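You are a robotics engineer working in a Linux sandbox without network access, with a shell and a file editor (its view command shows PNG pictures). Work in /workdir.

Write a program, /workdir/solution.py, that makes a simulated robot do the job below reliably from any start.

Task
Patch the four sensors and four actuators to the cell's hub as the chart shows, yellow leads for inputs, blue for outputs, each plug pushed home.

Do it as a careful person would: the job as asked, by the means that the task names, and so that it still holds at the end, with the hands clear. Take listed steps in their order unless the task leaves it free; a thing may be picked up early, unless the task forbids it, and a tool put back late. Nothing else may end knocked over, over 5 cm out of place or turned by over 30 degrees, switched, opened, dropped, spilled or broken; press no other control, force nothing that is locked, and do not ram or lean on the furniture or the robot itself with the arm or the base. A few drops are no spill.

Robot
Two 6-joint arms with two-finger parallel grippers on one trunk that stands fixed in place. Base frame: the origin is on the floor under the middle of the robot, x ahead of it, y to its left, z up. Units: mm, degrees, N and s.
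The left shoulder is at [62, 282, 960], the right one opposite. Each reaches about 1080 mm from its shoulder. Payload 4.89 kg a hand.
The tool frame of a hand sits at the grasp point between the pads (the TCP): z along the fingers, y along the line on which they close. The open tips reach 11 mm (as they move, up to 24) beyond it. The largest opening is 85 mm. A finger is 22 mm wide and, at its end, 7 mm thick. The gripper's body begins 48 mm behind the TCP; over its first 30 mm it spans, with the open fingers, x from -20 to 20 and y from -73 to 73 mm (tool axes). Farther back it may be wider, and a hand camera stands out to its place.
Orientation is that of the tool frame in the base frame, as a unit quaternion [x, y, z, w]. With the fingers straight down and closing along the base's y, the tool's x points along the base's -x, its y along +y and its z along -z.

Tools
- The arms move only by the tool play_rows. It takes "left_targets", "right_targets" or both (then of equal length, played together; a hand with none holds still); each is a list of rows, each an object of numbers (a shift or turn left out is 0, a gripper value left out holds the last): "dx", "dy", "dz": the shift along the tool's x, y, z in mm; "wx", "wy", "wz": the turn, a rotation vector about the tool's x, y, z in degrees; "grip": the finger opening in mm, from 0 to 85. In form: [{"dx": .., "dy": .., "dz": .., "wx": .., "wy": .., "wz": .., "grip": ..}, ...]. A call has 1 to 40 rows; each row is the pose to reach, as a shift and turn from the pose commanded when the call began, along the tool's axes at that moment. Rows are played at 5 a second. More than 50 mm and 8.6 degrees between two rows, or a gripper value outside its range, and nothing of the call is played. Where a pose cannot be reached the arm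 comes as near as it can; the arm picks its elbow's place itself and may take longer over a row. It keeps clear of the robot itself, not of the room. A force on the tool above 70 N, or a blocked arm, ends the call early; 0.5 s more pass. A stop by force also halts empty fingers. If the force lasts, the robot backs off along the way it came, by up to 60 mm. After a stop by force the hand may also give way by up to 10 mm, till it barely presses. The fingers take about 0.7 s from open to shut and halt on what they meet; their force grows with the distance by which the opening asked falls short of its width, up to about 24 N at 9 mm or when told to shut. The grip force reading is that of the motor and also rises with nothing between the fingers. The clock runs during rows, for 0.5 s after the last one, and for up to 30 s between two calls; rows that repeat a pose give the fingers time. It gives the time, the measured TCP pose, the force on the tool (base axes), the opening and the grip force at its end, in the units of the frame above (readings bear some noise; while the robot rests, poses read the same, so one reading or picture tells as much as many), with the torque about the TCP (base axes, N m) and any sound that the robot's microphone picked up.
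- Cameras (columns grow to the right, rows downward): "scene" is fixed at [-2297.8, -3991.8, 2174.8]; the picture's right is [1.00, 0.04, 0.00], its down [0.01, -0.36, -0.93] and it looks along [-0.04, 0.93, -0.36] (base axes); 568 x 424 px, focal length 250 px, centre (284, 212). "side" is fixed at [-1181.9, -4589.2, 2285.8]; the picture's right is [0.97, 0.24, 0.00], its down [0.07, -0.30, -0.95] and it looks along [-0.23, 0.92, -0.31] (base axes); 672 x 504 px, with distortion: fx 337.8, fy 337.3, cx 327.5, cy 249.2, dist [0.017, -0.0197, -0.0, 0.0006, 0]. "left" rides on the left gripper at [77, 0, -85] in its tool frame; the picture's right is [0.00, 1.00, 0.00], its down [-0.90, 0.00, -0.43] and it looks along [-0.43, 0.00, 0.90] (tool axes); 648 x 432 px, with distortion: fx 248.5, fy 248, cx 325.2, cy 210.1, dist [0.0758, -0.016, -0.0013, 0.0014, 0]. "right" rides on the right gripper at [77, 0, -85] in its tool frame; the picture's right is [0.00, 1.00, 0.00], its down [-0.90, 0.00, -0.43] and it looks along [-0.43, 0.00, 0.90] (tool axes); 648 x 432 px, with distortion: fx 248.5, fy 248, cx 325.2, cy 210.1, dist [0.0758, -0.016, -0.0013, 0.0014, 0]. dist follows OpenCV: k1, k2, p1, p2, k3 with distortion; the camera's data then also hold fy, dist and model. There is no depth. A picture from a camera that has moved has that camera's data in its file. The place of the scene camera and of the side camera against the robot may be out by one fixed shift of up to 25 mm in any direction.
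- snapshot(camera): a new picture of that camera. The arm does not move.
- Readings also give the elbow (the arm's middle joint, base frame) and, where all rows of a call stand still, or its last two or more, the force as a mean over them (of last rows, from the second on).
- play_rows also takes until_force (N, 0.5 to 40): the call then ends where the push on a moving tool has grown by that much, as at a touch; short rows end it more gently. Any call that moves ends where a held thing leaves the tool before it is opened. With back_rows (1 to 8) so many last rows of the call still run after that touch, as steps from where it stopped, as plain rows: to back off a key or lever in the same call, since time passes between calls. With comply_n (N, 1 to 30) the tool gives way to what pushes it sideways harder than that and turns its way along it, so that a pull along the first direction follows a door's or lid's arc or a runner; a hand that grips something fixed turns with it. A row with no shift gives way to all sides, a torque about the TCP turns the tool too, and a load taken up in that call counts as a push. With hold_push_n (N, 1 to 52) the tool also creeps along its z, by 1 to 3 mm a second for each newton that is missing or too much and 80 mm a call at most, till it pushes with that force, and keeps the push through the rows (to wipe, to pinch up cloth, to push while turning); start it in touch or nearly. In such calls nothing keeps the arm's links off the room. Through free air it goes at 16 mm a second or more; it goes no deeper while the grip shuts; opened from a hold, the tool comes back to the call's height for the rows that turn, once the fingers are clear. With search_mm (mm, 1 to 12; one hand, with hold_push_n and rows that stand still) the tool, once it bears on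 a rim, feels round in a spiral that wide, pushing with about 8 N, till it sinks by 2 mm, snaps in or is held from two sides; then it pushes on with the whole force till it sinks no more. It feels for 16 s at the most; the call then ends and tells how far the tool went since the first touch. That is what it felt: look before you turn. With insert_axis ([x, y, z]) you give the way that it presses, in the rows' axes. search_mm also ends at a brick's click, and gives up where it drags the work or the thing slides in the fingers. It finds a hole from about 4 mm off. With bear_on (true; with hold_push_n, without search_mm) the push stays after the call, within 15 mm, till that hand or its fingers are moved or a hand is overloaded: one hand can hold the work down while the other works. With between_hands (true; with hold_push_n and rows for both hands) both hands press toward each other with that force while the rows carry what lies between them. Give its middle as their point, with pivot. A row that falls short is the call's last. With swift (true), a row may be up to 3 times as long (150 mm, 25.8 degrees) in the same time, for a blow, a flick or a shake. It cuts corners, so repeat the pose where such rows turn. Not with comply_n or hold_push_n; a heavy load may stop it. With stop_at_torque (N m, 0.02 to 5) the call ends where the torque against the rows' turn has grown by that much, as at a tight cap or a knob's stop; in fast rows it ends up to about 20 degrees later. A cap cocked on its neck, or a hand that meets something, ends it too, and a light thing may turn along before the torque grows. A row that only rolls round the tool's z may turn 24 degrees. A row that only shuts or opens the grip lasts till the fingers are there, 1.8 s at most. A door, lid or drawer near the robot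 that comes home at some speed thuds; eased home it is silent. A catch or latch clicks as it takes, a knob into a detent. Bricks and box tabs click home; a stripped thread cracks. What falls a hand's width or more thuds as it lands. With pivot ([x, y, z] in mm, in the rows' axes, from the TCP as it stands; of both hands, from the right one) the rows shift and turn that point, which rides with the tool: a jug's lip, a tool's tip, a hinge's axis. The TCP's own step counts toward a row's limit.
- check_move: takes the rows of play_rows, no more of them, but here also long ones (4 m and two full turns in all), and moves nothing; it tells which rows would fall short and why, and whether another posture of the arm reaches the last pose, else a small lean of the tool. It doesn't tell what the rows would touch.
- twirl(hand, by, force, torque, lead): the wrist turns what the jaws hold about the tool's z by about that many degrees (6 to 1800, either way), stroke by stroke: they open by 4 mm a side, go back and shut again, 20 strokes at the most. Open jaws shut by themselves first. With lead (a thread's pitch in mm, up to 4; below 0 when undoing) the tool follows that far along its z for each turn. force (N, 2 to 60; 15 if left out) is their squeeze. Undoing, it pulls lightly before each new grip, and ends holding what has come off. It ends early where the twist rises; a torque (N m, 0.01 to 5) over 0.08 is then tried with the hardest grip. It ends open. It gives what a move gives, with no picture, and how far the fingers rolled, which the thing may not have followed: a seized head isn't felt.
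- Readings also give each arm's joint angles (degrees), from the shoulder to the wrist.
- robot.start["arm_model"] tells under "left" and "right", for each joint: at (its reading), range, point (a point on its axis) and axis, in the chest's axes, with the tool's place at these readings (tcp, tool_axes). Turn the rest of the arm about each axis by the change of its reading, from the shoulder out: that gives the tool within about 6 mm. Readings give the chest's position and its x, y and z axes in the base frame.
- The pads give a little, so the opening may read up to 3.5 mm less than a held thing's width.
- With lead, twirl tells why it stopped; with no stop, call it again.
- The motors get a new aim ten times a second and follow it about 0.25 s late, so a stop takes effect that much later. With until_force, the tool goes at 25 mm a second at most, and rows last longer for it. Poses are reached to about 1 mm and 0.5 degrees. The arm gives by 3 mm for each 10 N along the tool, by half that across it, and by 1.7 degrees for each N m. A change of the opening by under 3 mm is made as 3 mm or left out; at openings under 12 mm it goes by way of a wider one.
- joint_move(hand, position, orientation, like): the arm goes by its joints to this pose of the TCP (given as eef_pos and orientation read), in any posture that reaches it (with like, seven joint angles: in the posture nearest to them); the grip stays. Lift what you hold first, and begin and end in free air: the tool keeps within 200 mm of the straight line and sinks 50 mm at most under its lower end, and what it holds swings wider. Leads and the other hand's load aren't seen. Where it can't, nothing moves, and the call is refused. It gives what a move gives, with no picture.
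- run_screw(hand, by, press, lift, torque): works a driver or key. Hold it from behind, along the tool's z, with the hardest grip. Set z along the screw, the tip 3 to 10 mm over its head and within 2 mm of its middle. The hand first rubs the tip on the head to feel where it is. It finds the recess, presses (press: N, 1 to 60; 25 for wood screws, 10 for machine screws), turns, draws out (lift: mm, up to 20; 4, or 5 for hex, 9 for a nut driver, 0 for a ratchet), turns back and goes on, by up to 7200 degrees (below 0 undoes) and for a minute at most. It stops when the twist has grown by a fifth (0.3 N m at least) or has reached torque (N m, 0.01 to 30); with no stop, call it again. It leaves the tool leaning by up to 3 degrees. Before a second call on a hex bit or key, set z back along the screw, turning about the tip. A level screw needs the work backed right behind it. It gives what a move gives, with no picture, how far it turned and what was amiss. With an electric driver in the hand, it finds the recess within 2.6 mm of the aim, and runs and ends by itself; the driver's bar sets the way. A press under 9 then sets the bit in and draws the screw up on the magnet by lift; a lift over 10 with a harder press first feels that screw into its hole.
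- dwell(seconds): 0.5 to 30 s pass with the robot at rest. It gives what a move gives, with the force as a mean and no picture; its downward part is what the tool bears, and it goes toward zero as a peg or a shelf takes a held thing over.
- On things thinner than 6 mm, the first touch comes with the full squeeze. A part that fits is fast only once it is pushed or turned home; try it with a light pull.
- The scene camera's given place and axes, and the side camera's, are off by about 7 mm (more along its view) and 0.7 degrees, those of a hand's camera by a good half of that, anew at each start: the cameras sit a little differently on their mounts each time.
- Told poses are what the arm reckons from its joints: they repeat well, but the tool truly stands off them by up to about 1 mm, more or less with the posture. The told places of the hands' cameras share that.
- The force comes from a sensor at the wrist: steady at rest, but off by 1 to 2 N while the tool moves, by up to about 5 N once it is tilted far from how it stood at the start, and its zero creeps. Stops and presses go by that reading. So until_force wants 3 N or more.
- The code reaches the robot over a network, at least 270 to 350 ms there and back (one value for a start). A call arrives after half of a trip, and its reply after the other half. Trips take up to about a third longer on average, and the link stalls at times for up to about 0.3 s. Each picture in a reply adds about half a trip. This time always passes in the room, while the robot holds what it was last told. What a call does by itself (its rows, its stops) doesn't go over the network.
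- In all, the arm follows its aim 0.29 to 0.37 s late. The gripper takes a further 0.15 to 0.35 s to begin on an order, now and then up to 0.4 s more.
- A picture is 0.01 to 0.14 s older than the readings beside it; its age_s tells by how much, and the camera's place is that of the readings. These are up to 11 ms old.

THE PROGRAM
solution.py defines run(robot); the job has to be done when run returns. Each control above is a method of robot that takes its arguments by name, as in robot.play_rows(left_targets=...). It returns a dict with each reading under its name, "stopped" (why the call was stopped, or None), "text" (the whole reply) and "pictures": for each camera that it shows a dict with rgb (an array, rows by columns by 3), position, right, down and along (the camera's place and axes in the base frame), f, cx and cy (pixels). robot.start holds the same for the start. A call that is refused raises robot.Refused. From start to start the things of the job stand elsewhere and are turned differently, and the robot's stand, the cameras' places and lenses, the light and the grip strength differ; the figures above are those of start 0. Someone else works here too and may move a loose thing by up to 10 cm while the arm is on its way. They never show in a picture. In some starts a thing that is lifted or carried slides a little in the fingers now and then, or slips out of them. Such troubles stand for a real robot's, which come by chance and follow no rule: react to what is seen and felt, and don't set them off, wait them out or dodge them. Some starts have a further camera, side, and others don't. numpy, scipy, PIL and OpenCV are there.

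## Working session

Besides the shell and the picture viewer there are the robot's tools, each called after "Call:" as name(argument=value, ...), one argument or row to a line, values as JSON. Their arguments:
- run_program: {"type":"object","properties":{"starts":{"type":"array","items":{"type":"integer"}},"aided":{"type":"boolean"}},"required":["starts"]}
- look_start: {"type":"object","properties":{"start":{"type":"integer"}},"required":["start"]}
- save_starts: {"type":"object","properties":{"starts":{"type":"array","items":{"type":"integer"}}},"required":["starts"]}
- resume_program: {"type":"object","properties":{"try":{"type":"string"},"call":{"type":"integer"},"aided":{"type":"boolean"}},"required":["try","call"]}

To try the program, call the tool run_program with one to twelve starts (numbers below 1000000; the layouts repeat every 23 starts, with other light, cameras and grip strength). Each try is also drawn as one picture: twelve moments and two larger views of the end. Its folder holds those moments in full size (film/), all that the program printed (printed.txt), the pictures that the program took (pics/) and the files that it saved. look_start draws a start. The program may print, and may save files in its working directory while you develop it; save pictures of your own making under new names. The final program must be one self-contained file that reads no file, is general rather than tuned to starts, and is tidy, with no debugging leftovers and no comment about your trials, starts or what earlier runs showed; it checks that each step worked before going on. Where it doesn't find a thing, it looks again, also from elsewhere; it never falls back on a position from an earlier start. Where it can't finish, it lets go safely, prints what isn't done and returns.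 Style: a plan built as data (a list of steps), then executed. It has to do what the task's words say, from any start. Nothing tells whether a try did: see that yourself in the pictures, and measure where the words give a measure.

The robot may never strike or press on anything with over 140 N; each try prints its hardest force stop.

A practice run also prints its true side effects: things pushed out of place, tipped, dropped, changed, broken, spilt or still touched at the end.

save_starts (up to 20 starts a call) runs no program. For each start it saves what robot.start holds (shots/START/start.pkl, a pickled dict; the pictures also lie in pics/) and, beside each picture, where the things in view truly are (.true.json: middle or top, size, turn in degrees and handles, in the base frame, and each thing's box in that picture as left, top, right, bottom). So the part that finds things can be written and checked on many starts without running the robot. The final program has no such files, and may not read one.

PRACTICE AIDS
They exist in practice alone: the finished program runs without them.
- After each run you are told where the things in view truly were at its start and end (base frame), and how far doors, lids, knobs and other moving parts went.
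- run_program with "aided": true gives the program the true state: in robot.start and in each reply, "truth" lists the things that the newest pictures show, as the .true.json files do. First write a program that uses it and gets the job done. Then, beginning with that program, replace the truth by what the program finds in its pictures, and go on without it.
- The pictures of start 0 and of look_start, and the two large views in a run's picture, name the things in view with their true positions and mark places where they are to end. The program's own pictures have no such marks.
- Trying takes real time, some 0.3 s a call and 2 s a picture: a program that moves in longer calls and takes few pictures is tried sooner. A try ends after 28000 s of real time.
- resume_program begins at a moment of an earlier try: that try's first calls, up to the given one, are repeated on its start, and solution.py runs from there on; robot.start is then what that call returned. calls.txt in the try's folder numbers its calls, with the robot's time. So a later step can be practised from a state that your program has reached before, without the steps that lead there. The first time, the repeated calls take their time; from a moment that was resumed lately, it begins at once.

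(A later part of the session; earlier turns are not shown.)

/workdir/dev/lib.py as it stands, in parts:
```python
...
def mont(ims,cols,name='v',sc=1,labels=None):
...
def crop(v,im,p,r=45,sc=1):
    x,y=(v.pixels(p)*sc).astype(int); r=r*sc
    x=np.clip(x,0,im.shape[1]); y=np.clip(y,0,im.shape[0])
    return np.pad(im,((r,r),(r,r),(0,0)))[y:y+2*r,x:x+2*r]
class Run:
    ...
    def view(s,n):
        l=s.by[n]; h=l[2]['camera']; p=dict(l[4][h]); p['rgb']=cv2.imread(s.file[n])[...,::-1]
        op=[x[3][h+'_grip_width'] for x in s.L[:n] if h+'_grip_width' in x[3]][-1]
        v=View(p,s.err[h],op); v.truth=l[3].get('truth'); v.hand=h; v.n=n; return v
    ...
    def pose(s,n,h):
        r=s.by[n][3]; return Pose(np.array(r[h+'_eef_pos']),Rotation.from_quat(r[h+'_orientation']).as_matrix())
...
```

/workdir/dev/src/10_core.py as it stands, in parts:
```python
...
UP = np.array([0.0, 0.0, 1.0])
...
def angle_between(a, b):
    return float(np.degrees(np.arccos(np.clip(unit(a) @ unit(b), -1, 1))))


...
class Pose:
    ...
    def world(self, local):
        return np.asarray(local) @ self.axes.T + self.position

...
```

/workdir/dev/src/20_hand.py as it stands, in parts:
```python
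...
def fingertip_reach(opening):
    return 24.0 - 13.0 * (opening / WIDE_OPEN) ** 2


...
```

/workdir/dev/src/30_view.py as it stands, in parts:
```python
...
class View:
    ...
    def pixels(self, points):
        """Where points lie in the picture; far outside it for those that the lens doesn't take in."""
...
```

```bash
cd /workdir/dev; cat src/30_view.py src/40_board.py src/50_plug.py
```

```text
# ---------------------------------------------------------------- pictures

def tint(rgb, colour):
    """How much each pixel has the leads' colour, from 0 to 1."""
    red, green, blue = np.moveaxis(rgb.astype(np.float32), -1, 0)
    total = red + green + blue + 30
    if colour == "yellow":
        strength = (np.minimum(red, green) - blue - np.maximum(0, 0.72 * red - green) * 3
                    - np.maximum(0, green - red)) / total
        return np.clip((strength - 0.07) / 0.15, 0, 1)
    return np.clip(((blue - np.maximum(red, green)) / total - 0.07) / 0.10, 0, 1)


class View:
    """A picture of a hand's camera, with the geometry to measure in it."""

    def __init__(self, picture, mount_error, opening):
        self.rgb = np.ascontiguousarray(picture["rgb"])
        self.focal = np.array([picture["f"], picture.get("fy", picture["f"])], float)
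        self.centre = np.array([picture["cx"], picture["cy"]], float)
        self.distortion = np.asarray(picture.get("dist", np.zeros(5)), float)
        self.told = Pose(np.array(picture["position"], float),
                         frame(np.array(picture["along"], float), np.array(picture["right"], float)))
        self.tool = Pose.placing(CAMERA_MOUNT.position, self.told.position, self.told.axes @ CAMERA_MOUNT.axes.T)
        self.opening = opening
        self.tints = {}
        self.correct(mount_error)
        self.clear = self.beside_fingers()

    def correct(self, mount_error):
        self.camera = Pose(self.told.world(mount_error[:3]), self.told.axes @ turn(mount_error[3:]))

    def pixels(self, points):
        """Where points lie in the picture; far outside it for those that the lens doesn't take in."""
        local = self.camera.local(points)
        depth = np.maximum(local[..., 2], 1.0)
        x, y = np.clip(local[..., 0] / depth, -1.8, 1.8), np.clip(local[..., 1] / depth, -1.3, 1.3)
        k1, k2, p1, p2, k3 = self.distortion
        r2 = x * x + y * y
        gain = 1 + r2 * (k1 + r2 * (k2 + r2 * k3))
        bent = np.stack([x * gain + 2 * p1 * x * y + p2 * (r2 + 2 * x * x),
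                         y * gain + p1 * (r2 + 2 * y * y) + 2 * p2 * x * y], -1)
        return np.where(local[..., 2:] > 1.0, bent * self.focal + self.centre, -1e3)

    def scale(self, points):
        """Pixels to a millimetre at these points."""
        return self.focal[0] / np.maximum(self.camera.local(points)[..., 2], 1.0)

    def sample(self, image, points):
        """The image's values where the points lie, zero outside it."""
        spots = self.pixels(points).astype(np.float32)
        flat = spots.reshape(-1, 2)
        padded = np.pad(flat, ((0, 1024 - len(flat) % 1024), (0, 0))).reshape(-1, 1024, 2)
        values = cv2.remap(image, padded, None, cv2.INTER_LINEAR)
        return values.reshape(-1, *image.shape[2:])[:len(flat)].reshape(spots.shape[:-1] + image.shape[2:])

    def tint(self, colour):
        if colour not in self.tints:
            self.tints[colour] = tint(self.rgb, colour)
        return self.tints[colour]

    def beside_fingers(self):
        """1 where the hand's own fingers don't hide the scene, else 0."""
        clear = np.ones(self.rgb.shape[:2], np.float32)
        for part in finger_parts(self.opening):
            outline = cv2.convexHull(self.pixels(self.tool.world(part)).round().astype(np.int32))
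            cv2.fillConvexPoly(clear, outline, 0)
        return cv2.erode(clear, np.ones((3, 3), np.uint8))


def looking(camera_place, target, tool_heading):
    """The tool pose whose camera looks from there at the target, the fingers toward the given heading."""
    along = unit(np.subtract(target, camera_place))
    axes = frame(along, np.cross(UP, heading(tool_heading))) @ CAMERA_MOUNT.axes.T
    return Pose.placing(CAMERA_MOUNT.position, camera_place, axes)


# ---------------------------------------------------------------- the board

# The board's frame lies level with the jacks, amid the four rows of devices.
SENSORS = ["LIGHT BARRIER", "PROXIMITY", "DOOR SWITCH", "PRESSURE"]
ACTUATORS = ["BEACON", "BUZZER", "GRIPPER VALVE", "BELT MOTOR"]
DEVICES = {"yellow": SENSORS, "blue": ACTUATORS}
PORTS = {"yellow": [f"IN {n}" for n in range(1, 5)], "blue": [f"OUT {n}" for n in range(1, 5)]}
SIDES = {"yellow": 1, "blue": -1}
JACKS = {name: np.array([first - pitch * row, SIDES[colour] * offset, 0.0])
         for names, first, pitch, offset in ((DEVICES, 96, 64, 104), (PORTS, 80, 52, 20))
         for colour in SIDES for row, name in enumerate(names[colour])}
JACK_COLOURS = {name: colour for colour in SIDES for name in DEVICES[colour] + PORTS[colour]}
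RING_RADII = (5.8, 9.5)
JACK_HEIGHT = 38.0
BENCH_GUESS = 740.0


def ring_template(step):
    span = np.arange(-13, 13.01, step)
    radius = np.linalg.norm(grid(span, span), axis=-1)
    return np.clip(np.minimum(radius - RING_RADII[0], RING_RADII[1] - radius) / 1.5 + 0.5, 0, 1).astype(np.float32)


def ring_matches(view, colour, points, step):
    """How like a jack's ring the picture is round each inner point of a level grid."""
    red, green, blue = np.moveaxis(view.sample(view.rgb, points).astype(np.float32), -1, 0)
    shade = (red + green) / 2 - blue if colour == "yellow" else blue - (red + green) / 2
    shade = np.maximum(shade, 0)
    template = ring_template(step)
    template -= template.mean()
    box = np.ones_like(template)
    mean = cv2.matchTemplate(shade, box, cv2.TM_CCORR) / box.size
    spread = cv2.matchTemplate(shade * shade, box, cv2.TM_CCORR) - box.size * mean * mean
    floor = box.size * 8.0 ** 2
    return cv2.matchTemplate(shade, template, cv2.TM_CCORR) / np.sqrt((spread + floor) * (template ** 2).sum())


def find_board(view):
    """The board's rough pose from the pattern of its sixteen rings, or None."""
    step, height = 1.0, BENCH_GUESS + JACK_HEIGHT
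    points = grid(np.arange(560, 1120, step), np.arange(-480, 480, step), [height])[:, :, 0]
    likeness = {colour: cv2.GaussianBlur(cv2.dilate(ring_matches(view, colour, points, step), np.ones((5, 5))),
                                         (0, 0), 1.5) for colour in SIDES}
    best, pose = 0.0, None
    for yaw in np.arange(-30, 30.1, 1.5):
        axes, total = turn(yaw * UP), 0
        for name, jack in JACKS.items():
            x, y, _ = axes @ jack / step
            image = likeness[JACK_COLOURS[name]]
            total = total + cv2.warpAffine(image, np.float32([[1, 0, -y], [0, 1, -x]]), image.shape[::-1])
        if total.max() > best:
            row, column = np.unravel_index(total.argmax(), total.shape)
            best, pose = total.max(), Pose(points[row, column] + [13, 13, 0], axes)
    return pose if best > 0.35 * len(JACKS) else None


def find_ring(view, colour, guess, reach):
    """The middle of the ring within reach of the guess, on the guess's level, or None."""
    step = 0.5
    span = np.arange(-13 - reach, 13.01 + reach, step)
    points = guess + grid(span, span, [0])[:, :, 0]
    likeness = ring_matches(view, colour, points, step)
    row, column = np.unravel_index(likeness.argmax(), likeness.shape)
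    if likeness.max() < 0.6 or min(row, column) == 0 or max(row, column) == len(likeness) - 1:
        return None
    lines = likeness[row - 1:row + 2, column], likeness[row, column - 1:column + 2]
    fine = [(a - c) / (2 * (a - 2 * b + c)) for a, b, c in lines]
    middle = points[row, column] + [13 + step * fine[0], 13 + step * fine[1], 0]
    rim = middle + np.array([11 * heading(angle) for angle in range(0, 360, 45)])
    return middle if view.sample(view.clear, rim).min() > 0.5 else None


def calibrate(views, board):
    """Fits the board's pose and the camera's place on its mount to the rings in one hand's views.

    Returns the board, the mount's error and whether the fit is a good one."""
    def unpack(values):
        for view in views:
            view.correct(values[4:])
        return Pose(values[:3], turn(values[3] * UP))

    def misfit(values):
        pose = unpack(values)
        errors = [(view.pixels(pose.world(JACKS[name])) - spot) for view, name, spot in sightings]
        return np.r_[np.ravel(errors), values[4:] / [8, 8, 8, 1, 1, 1]]

    values = np.r_[board.position, turn_between(np.eye(3), board.axes)[2], np.zeros(6)]
    for reach in (16, 5, 3):
        board = unpack(values)
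        found = [(view, name, find_ring(view, JACK_COLOURS[name], board.world(jack), reach))
                 for view in views for name, jack in JACKS.items()]
        sightings = [(view, name, view.pixels(middle)) for view, name, middle in found if middle is not None]
        if len(sightings) < 6 * len(views):
            return board, np.zeros(6), False
        fit = least_squares(misfit, values, loss="soft_l1", f_scale=0.5)
        values = fit.x
    return unpack(values), values[4:], np.median(np.abs(fit.fun)) < 0.6



# ---------------------------------------------------------------- plugs

# A plug's parts as (from, to, radius), along its axis from the middle of the coloured body toward the pin.
BODY, COLLAR, PIN = (-10.5, 10.5, 6.5), (10.5, 18.5, 5.75), (18.5, 27.5, 2.25)
SLEEVE = [(-14.5, -10.5, 3.6), (-18.5, -14.5, 3.0), (-24.0, -18.5, 2.1)]
PLUG_RADIUS = BODY[2]
LEVEL_AXES = [heading(angle) for angle in range(0, 360, 15)]
HANGING_AXES = [-UP] + [unit(1.3 * heading(angle) - UP) for angle in range(0, 360, 45)]
GOOD_FIT = 0.2


@dataclass
class Plug:
    centre: np.ndarray
    axis: np.ndarray
    misfit: float = 0.0

    def at(self, along):
        return self.centre + np.multiply.outer(along, self.axis)

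    def seen_from(self, pose):
        return Plug(pose.local(self.centre), self.axis @ pose.axes, self.misfit)

    def carried_by(self, pose):
        return Plug(pose.world(self.centre), pose.axes @ self.axis, self.misfit)


class Patch:
    """The part of a view round a plug's supposed place, to compare with the plug's outline."""

    def __init__(self, view, colour, plug, margin, soft):
        self.origin = view.camera.position
        sight = frame(plug.centre - self.origin, plug.axis + 1e-6)
        step = 0.7
        points = plug.centre + grid(np.arange(-24, 24, step), np.arange(-14, 14.1, step), [0])[:, :, 0] @ sight.T
        self.rays = unit(points - self.origin)
        near = np.max(self.depths(plug, [BODY, (-17.0, 14.0, 3.0)]), axis=0) > -margin
        near &= view.sample(view.clear, points) > 0.99
        self.pixel = 1 / view.scale(plug.centre)
        self.rays = self.rays[near]
        soft = max(soft, 0.8 * self.pixel)
        self.blur = 2.8 * soft
        self.seen = cv2.GaussianBlur(view.sample(view.tint(colour), points), (0, 0), soft / step)[near]

    def depths(self, plug, parts):
        """How far each ray lies inside the outline of each part."""
        offset = plug.centre - self.origin
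        cos = self.rays @ plug.axis
        sin = np.sqrt(np.maximum(1 - cos * cos, 1e-4))
        across = np.abs(self.rays @ np.cross(offset, plug.axis)) / sin
        along = (self.rays @ offset * cos - plug.axis @ offset) / sin
        return [np.minimum(radius - across, (end - start) / 2 * sin - np.abs(along - (start + end) / 2 * sin)
                           + np.abs(cos) * np.sqrt(np.maximum(radius ** 2 - across ** 2, 0)))
                for start, end, radius in parts]

    def expected(self, plug, swell):
        """The plug's colour along each ray, where it spreads by swell pixels beyond the outline."""
        collar, *coloured = self.depths(plug, [COLLAR, BODY, *SLEEVE])
        depth = np.max(coloured, axis=0)
        if plug.axis @ (plug.centre - self.origin) < 0:
            depth = np.minimum(depth, -collar)
        return np.clip(0.5 + (depth + swell * self.pixel) / self.blur, 0, 1)


def plug_misfit(views, colour, plug, swell=0.0):
    """The share of the plug's outline that each view contradicts; not a number where it doesn't show the plug."""
    shares = []
    for view in views:
        patch = Patch(view, colour, plug, 2.5, 0)
        expected = patch.expected(plug, swell)
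        shown = view.sample(view.clear, plug.at([-8, 0, 8])).min() > 0.5 and expected.sum() > 50
        shares.append(np.abs(expected - patch.seen).sum() / expected.sum() if shown else np.nan)
    return np.array(shares)


def fit_plug(views, colour, guess, give=30.0, swing=1.0):
    """Moves the plug till its outline agrees with the views. It is tied to the guess, by give (mm, along
    the base's axes) and by swing (the same for its direction)."""
    across = frame_about(guess.axis)[:, :2]

    def unpack(values):
        return Plug(guess.centre + values[:3], unit(guess.axis + across @ values[3:5] / 15))

    def misfit(values):
        plug = unpack(values)
        return np.concatenate([patch.expected(plug, np.tanh(values[5])) - patch.seen for patch in patches]
                              + [values[:3] / give, (plug.axis - guess.axis) / swing, 3 * values[5:]])

    values = np.zeros(6)
    for margin, soft in ((6, 1.5), (3, 0)):
        patches = [Patch(view, colour, unpack(values), margin, soft) for view in views]
        values = least_squares(lambda step: misfit(values + step - 1), np.ones(6), diff_step=0.02,
                               max_nfev=12, xtol=1e-3).x + values - 1
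    plug = unpack(values)
    shares = plug_misfit(views, colour, plug, np.clip(values[5], -0.6, 0.3))
    plug.misfit = np.inf if np.isnan(shares).all() else float(np.nanmean(shares))
    return plug


def rough_plug(views, colour, centre, axes):
    """The plug near this point, along one of the axes, that best explains the colour round it."""
    marks = np.array([(along, across, 1) for along in (-8, 0, 8) for across in (-4, 4)] + [(-15, 0, 2), (-21, 0, 1)]
                     + [(along, across, -1) for along in (-6, 6) for across in (-9.5, 9.5)]
                     + [(16, 0, -2), (22, 0, -2), (-17, -7, -1), (-17, 7, -1)])
    guesses = [Plug(centre + shift * axis, axis) for axis in axes for shift in (-4, 0, 4)]
    spines = np.array([guess.at(marks[:, 0]) for guess in guesses])
    scores = 0
    for view in views:
        sideways = unit(np.cross([guess.axis + 1e-6 for guess in guesses], centre - view.camera.position))
        scores = scores + view.sample(view.tint(colour), spines + marks[:, 1:2] * sideways[:, None]) @ marks[:, 2]
    return guesses[np.argmax(scores)]


def find_plugs(views, colour, points, axes):
    """The plugs whose middles lie among the points and which point roughly along one of the axes, best first."""
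    points = points.reshape(-1, 3)
    errors = np.zeros(len(points))
    for view in views:
        coloured = np.pad(view.tint(colour) * view.clear > 0.5, 1).astype(np.uint8)
        thickness = cv2.distanceTransform(coloured, cv2.DIST_L2, 5)[1:-1, 1:-1]
        radii = (view.sample(thickness, points) - 0.5) / view.scale(points)
        errors = np.maximum(errors, np.abs(radii - PLUG_RADIUS))
        points, errors = points[errors < 3], errors[errors < 3]
    plugs = []
    while len(points) and len(plugs) < 24:
        centre = points[errors.argmin()]
        plugs.append(fit_plug(views, colour, rough_plug(views, colour, centre, axes)))
        apart = np.linalg.norm(points - centre, axis=1) > 12
        points, errors = points[apart], errors[apart]
    plugs = sorted((plug for plug in plugs if plug.misfit < 2 * GOOD_FIT), key=lambda plug: plug.misfit)
    return [plug for n, plug in enumerate(plugs) if all(distance(plug.centre, other.centre) > 10 for other in plugs[:n])]


def body_end(view, colour, plug):
    """How far the coloured body's front end lies beyond where it should, along the axis; None if it isn't seen."""
    toward, sideways, _ = frame(plug.axis, view.camera.position - plug.centre).T
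    along = np.arange(-6, 19, 0.25)
    strip = plug.at(along)[:, None] + PLUG_RADIUS * toward + np.outer(np.arange(-2.5, 2.6), sideways)
    profile = view.sample(view.tint(colour), strip).mean(1)
    drop = np.correlate(profile, np.r_[np.ones(16), -np.ones(16)] / 16, "valid")
    return along[drop.argmax() + 16] - BODY[1] if drop.max() > 0.35 else None


def stands_at(view, colour, plug):
    """Whether the picture shows a plug in this very place."""
    sunk = body_end(view, colour, plug)
    return sunk is not None and abs(sunk) < 2.6 and view.sample(view.tint(colour), plug.at(np.arange(-9, 5))).min() > 0.4


def unrest(first, second, colour, plug):
    """The share of the plug's outline that differs between two pictures from one place."""
    sideways = unit(np.cross(plug.axis, plug.centre - first.camera.position))
    points = plug.at(np.arange(-14, 15))[:, None] + np.outer(np.arange(-10, 11), sideways)
    before, after = (view.sample(view.tint(colour), points) for view in (first, second))
    return np.abs(after - before).sum() / (2 * PLUG_RADIUS * (BODY[1] - BODY[0]))


def axis_plane(view, plug):
    """The normal of the plane through the camera and the plug's axis, from the sharp edges along its sides."""
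    stations = np.array([(along, radius) for start, end, radius in (PIN, COLLAR, BODY, *SLEEVE)
                         for along in np.arange(start + 1, end - 0.9)])
    sideways = unit(np.cross(plug.axis, plug.centre - view.camera.position))
    step, across = 0.1, np.arange(-12, 12, 0.1)
    points = plug.at(stations[:, 0])[:, None] + np.outer(across, sideways)
    colours = gaussian_filter1d(view.sample(view.rgb.astype(np.float32), points), 0.4 / step, axis=1, order=1)
    edges = np.sqrt(np.linalg.norm(colours, axis=-1)) * view.sample(view.clear, points)
    lines = grid(np.arange(-1.5, 1.51, 0.05), np.arange(-0.13, 0.131, 0.004)).reshape(-1, 2)
    middles = lines[:, :1] + lines[:, 1:] * stations[:, 0]
    strength = sum(edges[np.arange(len(stations)), np.rint((middles + sign * stations[:, 1] + 12) / step).astype(int)]
                   for sign in (-1, 1))
    offset, slope = lines[strength.sum(1).argmax()]
    return unit(np.cross(plug.axis + slope * sideways, plug.centre + offset * sideways - view.camera.position))


def sharpened(views, plug):
    """The plug, its axis moved onto the line in which the views' planes through it meet."""
    normals = np.array([axis_plane(view, plug) for view in views])
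    axis = np.linalg.svd(normals)[2][-1]
    gaps = [normal @ (view.camera.position - plug.centre) for normal, view in zip(normals, views)]
    shift = np.linalg.lstsq(np.vstack([normals, plug.axis]), [*gaps, 0], rcond=None)[0]
    return Plug(plug.centre + shift, axis * np.sign(axis @ plug.axis), plug.misfit)
```

```bash
cd /workdir/dev; cat src/60_grasp.py src/80_plan.py; cat devlog.py; cat lib.py; cat sv.py
```

```text
# ---------------------------------------------------------------- grasps

# An upright plug is held by a leaning hand, so that its cord passes beside the palm.
LEAN = 35.0
HOLD_POINT = np.array([-3.0, 0.0, 14.0])
HOLD_ABOVE_MIDDLE = 2.5
PICK_OPENING, CATCH_OPENING = 26.0, 44.0
# What stands in a hand's way, as boxes (middle, half size) in the board's frame.
OBSTACLES = np.array([[(-6, 0, -36), (140, 182, 4)],
                      [(0, 0, -17), (122, 143, 17)],
                      [(22, 161, 0), (100, 16, 34)],
                      [(-100, 161, -15), (20, 16, 19)],
                      [(0, -161, 0), (122, 15, 34)],
                      [(330, 0, 0), (145, 900, 60)],
                      [(345, 0, 150), (130, 900, 150)]], float)


def leaning(azimuth, lean=LEAN):
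    """The axes of a hand whose body and camera lean toward the azimuth."""
    return frame(-np.cos(np.radians(lean)) * UP - np.sin(np.radians(lean)) * heading(azimuth), heading(azimuth))


def swing_onto(start, end):
    """The smallest rotation that takes one direction to another."""
    return turn(unit(np.cross(start, end) + 1e-9) * angle_between(start, end))


def holding(point, azimuth, lean=LEAN):
    return Pose.placing(HOLD_POINT, point, leaning(azimuth, lean))


def upright_grasp(plug, azimuth):
    """The pose that takes a hanging or standing plug from this azimuth, leaning clear of its cord."""
    lean = LEAN + np.clip(90 - angle_between(plug.axis, heading(azimuth)), 0, 7)
    return Pose.placing(HOLD_POINT, plug.at(-HOLD_ABOVE_MIDDLE), swing_onto(-UP, plug.axis) @ leaning(azimuth, lean))


def backed(grasp, gap):
    """An upright grasp drawn back from the plug, square to its axis."""
    return grasp.shifted(gap * grasp.axes @ leaning(0)[0])


def presenting(plug, point, azimuth):
    """The pose in which a plug, given in the tool's frame, points straight down with its middle at the point."""
    axes = leaning(azimuth)
    return Pose.placing(plug.centre, point, swing_onto(axes @ plug.axis, -UP) @ axes)


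def hand_outline(opening):
    """Points on the outside of the fingers and the camera, in the tool frame."""
    corners = finger_parts(opening)
    shares = np.linspace(0, 1, 6)[:, None, None]
    edges = [(part + shares * (np.roll(part, 1, axis=0) - part)).reshape(-1, 3) for part in corners]
    return np.vstack(edges + [grid([65, 98], [-18, 18], [-84, -110]).reshape(-1, 3)])


def intrusion(points, board):
    """How deep the points reach into the things on and behind the board; below zero if they keep clear."""
    return (OBSTACLES[:, 1] - np.abs(board.local(points)[:, None] - OBSTACLES[:, 0])).min(-1).max()


def flat_grasps(plug, views, board):
    """Ways to take a lying plug from above, each with a cost that grows with what is in the way."""
    sideways = unit(np.cross(UP, plug.axis))
    under_fingers = plug.centre + grid(np.arange(-12, 13, 4), [-25, -21, -17, -13, -10, 10, 13, 17, 21, 25]) \
        @ [plug.axis, sideways]
    clutter = min(sum(view.sample(view.tint(colour), under_fingers).mean() for colour in SIDES) for view in views)
    for skew, (lean, bite) in product((0, -15, 15), ((0, 5.0), (-10, 3.3), (10, 3.3))):
        along = turn(skew * UP) @ plug.axis
        axes = turn(lean * along) @ frame(np.cross(along, np.cross(along, UP)), along)
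        pose = Pose.placing(np.array([0, 0, fingertip_reach(0) - bite]), plug.centre, axes)
        depth = intrusion(pose.world(hand_outline(PICK_OPENING)), board)
        if depth < 0:
            yield (100 * clutter + 60 * plug.misfit + 2 * max(depth + 6, 0) + abs(pose.roll) / 10 + abs(skew) / 2
                   + abs(lean) / 2 + angle_between(along, along * [1, 1, 0]) / 2), pose


def catching_azimuth(hand, plug, azimuth):
    """The azimuth nearest to this one from which the hand can take a hanging plug, or None.

    A bent cord tilts the plug, and the hand with it: the hand has to stay beside the cord and on its own side."""
    for aside in sorted(range(-60, 61, 15), key=abs):
        grasp = upright_grasp(plug, azimuth + aside)
        sideward, _, downward = -UP @ grasp.axes
        if (downward > 0.2 and sideward > 0.6 * downward and hand.side * grasp.axes[1, 2] < 0.1
                and intrusion(grasp.world(hand_outline(CATCH_OPENING)), hand.board) < -10
                and hand.reaches(grasp) and hand.reaches(backed(grasp, 70))):
            return azimuth + aside
    return None


# ---------------------------------------------------------------- the plan

@dataclass
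class Task:
    """Steps, each an action with its arguments. After trouble they are taken again from the first;
    if the tries run out, the fallback steps follow."""
    name: str
    steps: list
    tries: int
    fallback: list = ()


def opening_plan(job):
    return [*(Task(f"find the board with the {hand.name} hand", [(job.survey, hand)], 3) for hand in job.rig.hands),
            Task("read the chart", [(job.study_chart,)], 2)]


def patching_plan(job):
    """A task for each lead, from the hub's far row to its near one, so that no cord is in the way."""
    plan = []
    for row, colour in product(range(4), SIDES):
        jacks = port, device = PORTS[colour][row], job.wiring[PORTS[colour][row]]
        steps = [(job.unplug, jacks), (job.take_lead, jacks), (job.catch, port, jacks), (job.catch, device, jacks),
                 (job.carry, jacks), (job.plug_in, port), (job.leave, port), (job.plug_in, device),
                 (job.leave, device), (job.confirm, jacks)]
        plan.append(Task(f"patch {device} to {port}", steps, 12, [(job.give_up, jacks)]))
    return [*plan, Task("inspect the board", [(job.inspect,)], 2)]


def take_steps(name, steps):
    try:
        for action, *arguments in steps:
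            action(*arguments)
    except Trouble as trouble:
        print(f"{name}: {trouble}")
        return False
    return True


def execute(task):
    if any(take_steps(task.name, task.steps) for _ in range(task.tries)):
        return True
    any(take_steps(task.name, task.fallback) for _ in range(3))
    return False


def run(robot):
    job = Job(robot)
    if all(map(execute, opening_plan(job))):
        for task in patching_plan(job):
            execute(task)
    execute(Task("clear the hands", [(job.park, *job.rig.hands)], 3))
    missing = [jack for jack in JACKS if jack not in job.seated]
    print(f"Not done: no plug is home in {', '.join(missing)}." if missing else "All eight leads are patched.")


# ======== development only
import pickle as _pk, time as _tm, traceback as _tb
np.set_printoptions(precision=1, suppress=True, linewidth=200)
_L = []
def _log(*a):
    with open('dev.log', 'a') as f: print(f'[{_S["n"]} {_S["t"]:.0f}]', *a, file=f)
_S = {'n': 0, 't': 0, 'truth': None}
class _Proxy:
    def __init__(s, r): s._r = r; s.start = r.start; s.Refused = r.Refused
    def __getattr__(s, k):
        f = getattr(s._r, k)
        def g(**kw):
            rep = f(**kw); _S['n'] += 1; _S['t'] = rep.get('time_s', _S['t']); _S['truth'] = rep.get('truth')
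            _L.append((_S['n'], k, kw, {a: b for a, b in rep.items() if a != 'pictures'},
                       {c: {a: b for a, b in p.items() if a != 'rgb'} for c, p in rep.get('pictures', {}).items()}))
            if k != 'snapshot':
                extra = [l for l in rep['text'].split('\n') if l and not l.startswith(('left_', 'right_', 'time_s', 'chest', 'truth', 'stopped', 'left joints', 'right joints'))]
                if rep['stopped'] or 'hold_push_n' in kw or any(w in l for l in extra for w in ('heard', 'short', 'reach')):
                    _log('   ', k, [h for h in kw if 'targets' not in h], str(rep['stopped']).replace('; the commanded pose is now the measured one', ''), ' | '.join(extra)[:330],
                         *[(h, rep[h + '_eef_pos'], rep[h + '_contact_force'], rep[h + '_grip_width']) for h in ('left', 'right') if h + '_targets' in kw])
            return rep
        return g
def _fmt(x):
    if isinstance(x, Hand): return x.name
    if isinstance(x, Plug): return f'P{x.centre}{(x.axis*100).round()}m{x.misfit:.2f}'
    if isinstance(x, Pose): return f'Pose{x.position}r{x.roll:.0f}'
    if isinstance(x, (tuple, list)): return '(' + ','.join(map(_fmt, x)) + ')'
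    if isinstance(x, View): return 'V'
    if isinstance(x, np.ndarray): return str(x) if x.size < 8 else 'arr'
    if isinstance(x, float): return f'{x:.2f}'
    return str(x)
def _wrapm(name):
    f = getattr(Job, name)
    def g(self, *a, **k):
        _log(name, _fmt(a))
        try: r = f(self, *a, **k)
        except Trouble as e: _log('TROUBLE', name, e); raise
        if r is not None: _log('  ->', name, _fmt(r))
        return r
    setattr(Job, name, g)
def _wrapf(name, args=False):
    f = globals()[name]
    def g(*a, **k):
        r = f(*a, **k); _log('  ', name, _fmt(r)); return r
    globals()[name] = g
for _n in ('find_lead', 'hang', 'close_on', 'push_home', 'shake_loose', 'lay_down', 'give_up', 'inspect'): _wrapm(_n)
for _n in ('find_plugs', 'body_end', 'read_chart', 'unrest'): _wrapf(_n)
_sr = Job.still_ready
def _still(hand, colour):
    r = _sr(hand, colour)
    t = [t for t in _S['truth'] or [] if 'plug' in t['name'] and distance(t['centre'], hand.pose.position) < 45]
    if hand.plug: _log('   ready', hand.name, r, hand.opening, [(hand.pose.local(x['centre']) - hand.plug.at(4.5), x['tilt']) for x in t])
    return r
Job.still_ready = staticmethod(_still)
_ts = take_steps
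def take_steps(name, steps):
    import io, contextlib
    b = io.StringIO(); n = _S['n']
    with contextlib.redirect_stdout(b): r = _ts(name, steps)
    if _S['n'] != n: _log('== TASK', name, r, b.getvalue().strip())
    _S['tr'] = _S.get('tr', 0) + (not r)
    if _S['tr'] > 20 or _S['t'] > 2600: raise RuntimeError('too long')
    return r
_init = Job.__init__
def _i(self, r): _init(self, r); _S['job'] = self
Job.__init__ = _i
_run = run
def run(robot):
    try: _run(_Proxy(robot))
    except Exception: _log(_tb.format_exc()); print(_tb.format_exc()[-200:])
    j = _S['job']
    print('seated', len(j.seated), 't', _S['t'], 'troubles', _S.get('tr'))
    _pk.dump((_L, {h.name: h.mount_error for h in j.rig.hands}, {h.name: h.board and (h.board.position, h.board.axes) for h in j.rig.hands}), open('log.pkl', 'wb'))
import glob,pickle,sys,time,os
for _f in sorted(glob.glob('/workdir/dev/src/[0-8]*.py')): exec(compile(open(_f).read(),_f,'exec'),globals())
np.set_printoptions(precision=2,suppress=True,linewidth=160)
def load8(n):
    log=pickle.load(open(f'/workdir/runs/008_start{n}/log.pkl','rb'))
    cache=f'/workdir/dev/cal8_{n}.pkl'
    if os.path.exists(cache): b,err=pickle.load(open(cache,'rb')); b=Pose(*b)
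    else:
        err={}; b=None
        for h in ('left','right'):
            vs=[View(log[f'cal_{h}{i}'][1],np.zeros(6),log[f'cal_{h}{i}'][2]) for i in range(5)]
            if b is None: b=find_board(vs[0])
            b,err[h],ok=calibrate(vs,b)
        pickle.dump(((b.position,b.axes),err),open(cache,'wb'))
    V={k:View(v[1],err[v[0]],v[2]) for k,v in log.items()}
    for k,v in log.items(): V[k].truth=v[3]; V[k].hand=v[0]
    return V,b
def mont(ims,cols,name='v',sc=1,labels=None):
    out=[]
    for i,im in enumerate(ims):
        if im.dtype!=np.uint8: im=np.clip(im*255,0,255).astype(np.uint8)
        if im.ndim==2: im=np.dstack([im]*3)
        im=np.ascontiguousarray(im[...,::-1])
        if sc!=1: im=cv2.resize(im,None,fx=sc,fy=sc,interpolation=cv2.INTER_CUBIC if sc>1 else cv2.INTER_AREA)
        if labels: cv2.putText(im,str(labels[i]),(3,14),0,.5,(0,0,255),1)
        out.append(im)
    h=max(i.shape[0] for i in out); w=max(i.shape[1] for i in out)
    out=[np.pad(i,((0,h-i.shape[0]),(0,w-i.shape[1]),(0,0))) for i in out]
    while len(out)%cols: out.append(out[0]*0)
    cv2.imwrite('/workdir/view/'+name+'.png',np.vstack([np.hstack(out[i:i+cols]) for i in range(0,len(out),cols)]))
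def draw(v,ps,col=(255,0,0),im=None,sc=1):
    im=(cv2.resize(v.rgb,None,fx=sc,fy=sc,interpolation=cv2.INTER_CUBIC) if im is None else im)
    for p in ps:
        w=unit(np.cross(p.axis,p.centre-v.camera.position))
        pts=np.array([p.at(-10.5)+6.5*w,p.at(10.5)+6.5*w,p.at(27.5),p.at(10.5)-6.5*w,p.at(-10.5)-6.5*w])
        cv2.polylines(im,[(((v.pixels(pts)+.5)*sc-.5)*16).astype(np.int32)],True,col,1,cv2.LINE_AA,4)
    return im
def crop(v,im,p,r=45,sc=1):
    x,y=(v.pixels(p)*sc).astype(int); r=r*sc
    x=np.clip(x,0,im.shape[1]); y=np.clip(y,0,im.shape[0])
    return np.pad(im,((r,r),(r,r),(0,0)))[y:y+2*r,x:x+2*r]
class Run:
    def __init__(s,name):
        s.dir=f'/workdir/runs/{name}'
        s.L,s.err,b=pickle.load(open(s.dir+'/log.pkl','rb')); s.boards={k:v and Pose(*v) for k,v in b.items()}
        pics=sorted((f for f in glob.glob(s.dir+'/pics/*.png') if not os.path.basename(f).startswith('000')),key=lambda f:int(os.path.basename(f).split('_')[0]))
        s.snaps=[l for l in s.L if l[1]=='snapshot']; s.file={l[0]:f for l,f in zip(s.snaps,pics)}; s.by={l[0]:l for l in s.L}
    def view(s,n):
        l=s.by[n]; h=l[2]['camera']; p=dict(l[4][h]); p['rgb']=cv2.imread(s.file[n])[...,::-1]
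        op=[x[3][h+'_grip_width'] for x in s.L[:n] if h+'_grip_width' in x[3]][-1]
        v=View(p,s.err[h],op); v.truth=l[3].get('truth'); v.hand=h; v.n=n; return v
    def views(s,a,b): return [s.view(n) for n in s.file if a<=n<=b]
    def pose(s,n,h):
        r=s.by[n][3]; return Pose(np.array(r[h+'_eef_pos']),Rotation.from_quat(r[h+'_orientation']).as_matrix())
    def near(s,n,p,r=60): return [(t['name'],t['centre'],t.get('tilt')) for t in s.by[n][3].get('truth') or [] if 'plug' in t['name'] and distance(t['centre'],p)<r]
from lib import *
# sv.py run cols scale rot n...
R=Run(sys.argv[1]); ns=[]
for a in sys.argv[5:]:
    if '-' in a: lo,hi=map(int,a.split('-')); ns+=[n for n in R.file if lo<=n<=hi]
    else: ns.append(int(a))
k=-1 if sys.argv[4]=='1' else 1
mont([R.view(n).rgb[::k,::k] for n in ns],int(sys.argv[2]),sc=float(sys.argv[3]),labels=[f'{n} {R.by[n][2]["camera"]}' for n in ns])
```

```bash
cd /workdir/dev; cat > q1.py <<'E'
from lib import *
import glob
for d in sorted(glob.glob('/workdir/runs/014_start*')):
    R=Run(os.path.basename(d)); print(d[-7:], 'bench', R.boards['left'].position[2]-38, R.boards['right'].position[2]-38)
    for l in R.L:
        n,k,kw,rep=l[:4]
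        if k=='play_rows' and kw.get('until_force')==8:
            h='left' if 'left_targets' in kw else 'right'
            rows=kw[h+'_targets']; m=n-1
            while h+'_eef_pos' not in R.by[m][3]: m-=1
            p0=R.pose(m,h); r=rows[-1]; goal=p0.world([r['dx'],r['dy'],r['dz']]); p=R.pose(n,h)
            tilt=angle_between(p.axes[:,2],-UP)
            print('  ',n,h,'goal',goal,'end',p.position-goal,'tilt %.0f'%tilt,'open',rep[h+'_grip_width'],'F',rep[h+'_contact_force'],'STOP' if rep['stopped'] else '')
E
python3 q1.py
```

```text
start10 bench 739.465220515244 741.1235726071178
   35 left goal [723.12 189.85 765.16] end [ 0.48 -0.25  0.34] tilt 1 open 26.4 F [-0.7, 0.4, -0.1] 
   86 right goal [ 637.65 -307.73  764.99] end [0.55 0.73 0.21] tilt 2 open 26.1 F [0.0, 0.4, 0.0] 
   137 left goal [633.26 225.74 764.02] end [ 0.24 -0.04  0.08] tilt 1 open 26.1 F [-0.2, 0.0, 0.2] 
   195 right goal [ 660.13 -246.31  765.21] end [-0.03 -0.19 -0.51] tilt 4 open 26.4 F [-0.2, 0.3, -0.7] 
   247 left goal [669.37 347.75 763.  ] end [-0.47  0.75  0.4 ] tilt 1 open 26.1 F [-0.1, 0.3, 1.0] 
   298 right goal [ 733.58 -403.35  765.2 ] end [-0.18 -0.15  0.7 ] tilt 6 open 26.4 F [-0.1, -1.6, -0.4] 
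   349 left goal [699.41 274.33 763.28] end [-0.01 -0.43  1.02] tilt 5 open 26.4 F [-0.4, 1.3, 2.7] 
   400 right goal [ 695.52 -335.89  764.62] end [-0.32  0.09  0.48] tilt 8 open 26.1 F [-0.4, -1.6, 0.2] 
start11 bench 740.1220036166991 740.541902629257
   35 left goal [731.59 313.22 764.6 ] end [-0.19  0.38 -0.3 ] tilt 1 open 26.5 F [-0.1, -0.2, -0.1] 
   86 right goal [ 633.95 -235.93  765.08] end [-0.35 -0.07 -0.38] tilt 3 open 25.9 F [0.3, 0.7, 0.4] 
   137 left goal [694.85 475.88 764.56] end [ 0.05 -0.38  0.14] tilt 6 open 25.9 F [-0.6, -0.5, 0.9] 
   188 right goal [ 655.57 -170.38  764.64] end [-0.07  0.38 -0.04] tilt 5 open 26.5 F [0.4, 0.0, 1.9] 
   239 left goal [670.16 367.32 763.77] end [0.04 0.08 0.23] tilt 1 open 25.9 F [-0.9, 0.2, 2.2] 
   290 right goal [ 728.32 -209.9   763.75] end [ 0.28 -0.4   0.95] tilt 6 open 26.5 F [-0.5, -0.6, 3.1] 
   341 left goal [671.44 262.33 766.58] end [-0.14 -1.23  4.12] tilt 10 open 25.9 F [0.2, -0.6, 0.6] STOP
   351 left goal [671.67 262.27 766.26] end [0.73 0.43 4.24] tilt 10 open 25.9 F [0.9, -0.1, 0.5] STOP
   361 left goal [671.09 262.09 766.22] end [0.31 0.21 4.28] tilt 10 open 25.9 F [0.5, 0.1, 0.6] STOP
   371 left goal [671.08 262.1  766.51] end [-0.28  0.9   3.39] tilt 11 open 26.5 F [0.0, -0.7, 0.3] STOP
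   386 left goal [825.57 298.21 764.62] end [-0.07 -0.21 -0.02] tilt 5 open 26.5 F [0.4, -1.1, 0.7] 
   437 right goal [ 684.46 -312.95  765.48] end [-0.06  0.15 -0.18] tilt 6 open 26.5 F [1.1, -0.3, 0.9] 
start12 bench 740.860070957042 739.7092635364719
   35 left goal [646.04 168.61 765.51] end [ 0.46 -0.41 -0.21] tilt 0 open 26.4 F [-0.2, 0.2, 0.6] 
   86 right goal [ 638.02 -278.5   765.21] end [0.48 0.3  0.19] tilt 2 open 26.4 F [0.3, 0.5, 1.1] 
   137 left goal [723.43 198.62 765.51] end [ 0.47  0.18 -0.01] tilt 0 open 26.1 F [0.6, -0.3, 0.3] 
   193 right goal [ 656.23 -358.49  765.01] end [ 0.47  0.19 -0.31] tilt 4 open 26.4 F [0.3, -0.6, 1.1] 
   244 left goal [655.09 285.74 765.55] end [ 0.11 -0.04  0.25] tilt 1 open 26.4 F [0.3, -0.2, 0.5] 
   296 right goal [ 763.72 -441.81  765.4 ] end [ 0.38 -0.19  3.8 ] tilt 3 open 26.4 F [0.5, 0.4, 2.4] STOP
   347 left goal [660.01 126.74 766.02] end [0.29 0.26 0.28] tilt 1 open 26.4 F [0.7, -0.9, 0.6] 
   403 right goal [ 763.07 -410.41  765.05] end [ 0.23  0.01 -0.15] tilt 2 open 26.1 F [0.5, 0.1, 1.8] 
start13 bench 740.607446565484 740.6385948732932
   35 left goal [652.66 323.56 765.3 ] end [ 0.24 -0.16  0.2 ] tilt 1 open 26.5 F [0.2, 0.0, 0.7] 
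   86 right goal [ 630.46 -198.16  765.49] end [-0.56 -0.14  0.01] tilt 0 open 26.5 F [-0.1, -0.6, 0.2] 
   137 left goal [630.5  391.14 765.02] end [-0.4   0.16 -0.02] tilt 0 open 26.0 F [0.2, 0.2, 0.3] 
   188 right goal [ 632.46 -259.1   764.49] end [ 0.54  0.3  -0.09] tilt 1 open 26.5 F [-0.1, -0.3, 0.7] 
   239 left goal [762.35 222.73 764.86] end [ 0.25  0.47 -0.06] tilt 1 open 26.5 F [0.1, 0.3, 1.3] 
   290 right goal [ 651.17 -335.66  764.59] end [0.23 0.46 0.11] tilt 4 open 26.0 F [-1.3, 0.2, 2.4] 
   342 left goal [734.82 349.74 765.5 ] end [ 0.08 -0.14 -0.8 ] tilt 1 open 26.5 F [0.2, 0.4, 0.9] 
   393 right goal [ 734.23 -305.75  764.87] end [ 0.37 -0.85  0.73] tilt 1 open 26.5 F [0.0, -0.3, 0.8] 
start14 bench 740.4281660830216 740.0523688956492
   35 left goal [659.26 269.85 765.14] end [ 0.54  0.05 -1.04] tilt 0 open 26.2 F [0.7, -0.3, 0.1] 
   86 right goal [ 735.6  -316.15  764.03] end [ 0.   -0.25  0.27] tilt 1 open 25.8 F [0.5, 0.7, 0.2] 
   137 left goal [654.61 213.22 764.57] end [ 0.19 -0.42  0.23] tilt 1 open 25.8 F [0.1, -0.2, 1.0] 
   188 right goal [ 660.17 -346.2   764.01] end [ 0.03 -0.2   0.69] tilt 5 open 26.2 F [0.0, 0.7, 2.8] 
   239 left goal [645.63 171.31 764.09] end [ 0.27 -0.31  0.41] tilt 3 open 26.2 F [0.1, -0.9, 2.3] 
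   290 right goal [ 670.46 -386.1   764.11] end [-0.26  0.2   0.79] tilt 7 open 26.2 F [1.2, 0.4, 1.4] 
   341 left goal [636.3  384.   764.76] end [0.9  0.3  0.24] tilt 4 open 26.2 F [-1.3, 0.2, 3.4] 
   392 right goal [ 675.94 -252.33  764.25] end [ 0.06 -0.27  0.65] tilt 9 open 26.2 F [0.3, 0.3, 2.1] 
start15 bench 740.7693519399081 741.1926304017168
   35 left goal [653.71 274.34 764.53] end [0.89 0.06 0.57] tilt 0 open 26.4 F [0.1, 0.1, 0.9] 
   93 right goal [ 650.97 -197.58  765.28] end [0.33 1.08 0.32] tilt 1 open 26.4 F [-0.1, -0.1, 0.4] 
   144 left goal [679.08 236.69 764.57] end [0.12 0.21 0.33] tilt 6 open 26.4 F [-0.3, -0.2, 0.6] 
   195 right goal [ 701.36 -330.9   765.41] end [ 0.74 -0.4  -0.21] tilt 5 open 26.0 F [-0.2, -0.3, -0.2] 
   247 left goal [689.4  310.66 764.51] end [-0.3  -0.46 12.69] tilt 4 open 26.4 F [-0.3, 0.0, 2.1] STOP
   257 left goal [720.78 331.91 764.27] end [-0.08  0.09  0.03] tilt 3 open 26.4 F [-1.2, -0.4, 2.8] 
   308 right goal [ 643.9  -296.58  764.9 ] end [-0.2  -0.62  5.5 ] tilt 1 open 26.4 F [-0.1, -0.8, 0.6] STOP
   318 right goal [ 656.69 -269.93  764.93] end [0.21 0.63 5.77] tilt 1 open 26.4 F [-0.5, -0.5, 0.4] STOP
   328 right goal [ 644.32 -296.61  764.75] end [0.88 0.01 6.15] tilt 1 open 26.4 F [-0.3, -1.1, 1.2] STOP
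   338 right goal [ 660.58 -269.5   763.92] end [ 0.22 -0.5   5.38] tilt 11 open 26.0 F [0.1, -0.7, 2.1] STOP
   348 right goal [ 644.9  -297.19  764.7 ] end [ 0.5  -0.11  5.6 ] tilt 1 open 26.0 F [-0.5, -1.1, 0.8] STOP
   358 right goal [ 657.16 -269.69  765.52] end [ 0.14 -0.01  4.88] tilt 1 open 26.4 F [0.1, -0.3, 0.3] STOP
   368 right goal [ 645.17 -296.84  764.88] end [0.23 0.14 5.62] tilt 1 open 26.0 F [-0.7, -0.9, 0.7] STOP
   378 right goal [ 657.01 -269.59  765.03] end [ 0.59 -0.11  5.57] tilt 2 open 26.4 F [-0.4, -0.7, 0.3] STOP
   388 right goal [ 645.15 -296.72  764.74] end [ 0.15 -0.98  5.66] tilt 1 open 26.0 F [-0.2, -0.9, 0.2] STOP
   398 right goal [ 657.1  -269.39  765.33] end [ 0.6  -0.21  5.17] tilt 2 open 26.4 F [-0.7, -0.4, 1.6] STOP
   408 right goal [ 645.48 -297.18  765.02] end [0.02 0.18 5.18] tilt 1 open 26.4 F [0.1, -0.8, 0.3] STOP
   418 right goal [ 657.36 -269.58  764.88] end [0.34 0.78 4.92] tilt 1 open 26.4 F [0.0, -0.5, -0.5] STOP
   429 left goal [687.29 312.65 764.31] end [-0.19 -0.45  0.39] tilt 4 open 26.4 F [0.5, -0.2, 0.4] 
   480 right goal [ 657.37 -269.57  764.92] end [-0.27  0.17  3.18] tilt 0 open 26.0 F [0.1, -0.3, -1.4] STOP
start16 bench 740.8120931367453 741.3323212391816
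   35 left goal [659.99 289.55 764.46] end [0.11 0.15 0.34] tilt 1 open 26.5 F [-0.2, -0.2, 0.2] 
   86 right goal [ 630.88 -257.36  765.23] end [ 0.12 -0.24  0.27] tilt 3 open 26.0 F [-0.3, 0.4, -0.2] 
   137 left goal [638.65 326.64 764.93] end [ 0.35  0.16 -0.33] tilt 4 open 26.0 F [-1.6, 0.1, 2.2] 
   188 right goal [ 764.96 -296.17  764.99] end [ 0.14 -0.03  0.41] tilt 2 open 26.0 F [-0.3, 0.0, 0.4] 
   239 left goal [749.73 455.25 765.51] end [ 0.07 -0.65  0.49] tilt 3 open 26.5 F [-1.0, -0.9, 0.6] 
   290 right goal [ 656.09 -216.81  765.64] end [ 0.01 -0.49 -0.34] tilt 6 open 26.5 F [0.2, 0.4, -0.2] 
   341 left goal [671.27 367.16 764.79] end [0.33 0.14 0.21] tilt 1 open 26.5 F [-0.8, -0.6, 1.2] 
   392 right goal [ 729.4  -157.77  766.59] end [-0.1   0.67  1.21] tilt 12 open 26.0 F [-1.2, -0.1, 3.4] 
start17 bench 740.9135752922298 740.1033761087316
   35 left goal [660.98 380.07 764.71] end [ 0.02  0.13 -0.01] tilt 3 open 26.2 F [-0.4, 0.0, 0.1] 
   93 right goal [ 630.77 -198.3   764.31] end [ 0.53  0.6  -0.01] tilt 2 open 26.2 F [-0.1, -0.5, 0.3] 
   144 left goal [647.8  437.21 765.03] end [ 0.1   0.29 -0.13] tilt 2 open 26.2 F [-0.1, 0.2, 0.0] 
   200 right goal [ 642.82 -159.33  764.72] end [ 0.08  0.43 -0.22] tilt 2 open 26.2 F [-0.1, -0.6, 0.3] 
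   256 left goal [684.64 362.95 764.62] end [0.26 0.05 0.18] tilt 6 open 26.2 F [-1.0, -0.5, 1.3] 
   307 right goal [ 745.86 -215.47  764.6 ] end [ 0.14 -0.13  0.  ] tilt 1 open 26.2 F [0.3, -0.7, 0.4] 
   358 left goal [669.98 321.75 765.1 ] end [ 0.72  0.05 -0.4 ] tilt 4 open 26.2 F [0.2, -0.1, 1.0] 
   409 right goal [ 676.22 -115.77  764.25] end [0.68 0.07 0.65] tilt 6 open 25.9 F [0.2, -0.5, 0.2] 
```

```bash
cd /workdir/dev; cat > q2.py <<'E'
from lib import *
ims=[];lab=[]
for name,ns in (('014_start15',(306,316,245,478)),('014_start11',(339,369))):
    R=Run(name)
    for n in ns:
        v=R.view(n); h=v.hand
        l=R.by[n+2]; r=l[2][h+'_targets'][-1]; p0=R.pose(n+1,h); goal=Pose(p0.world([r['dx'],r['dy'],r['dz']]),p0.axes)
        im=cv2.resize(v.rgb,None,fx=3,fy=3,interpolation=cv2.INTER_CUBIC)
        for s in (1,-1):
            tip=fingertip_reach(26)
            pts=goal.world([[-11,s*13,tip],[11,s*13,tip],[11,s*19,tip],[-11,s*19,tip]])
            cv2.polylines(im,[(((v.pixels(pts)+.5)*3-.5)).astype(np.int32)],True,(255,0,0),1,cv2.LINE_AA)
        ims.append(crop(v,im,goal.world([0,0,19]),r=80,sc=3)); lab.append(f'{name} {n}')
mont(ims,3,labels=lab)
E
python3 q2.py
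```

```text
(no output)
```

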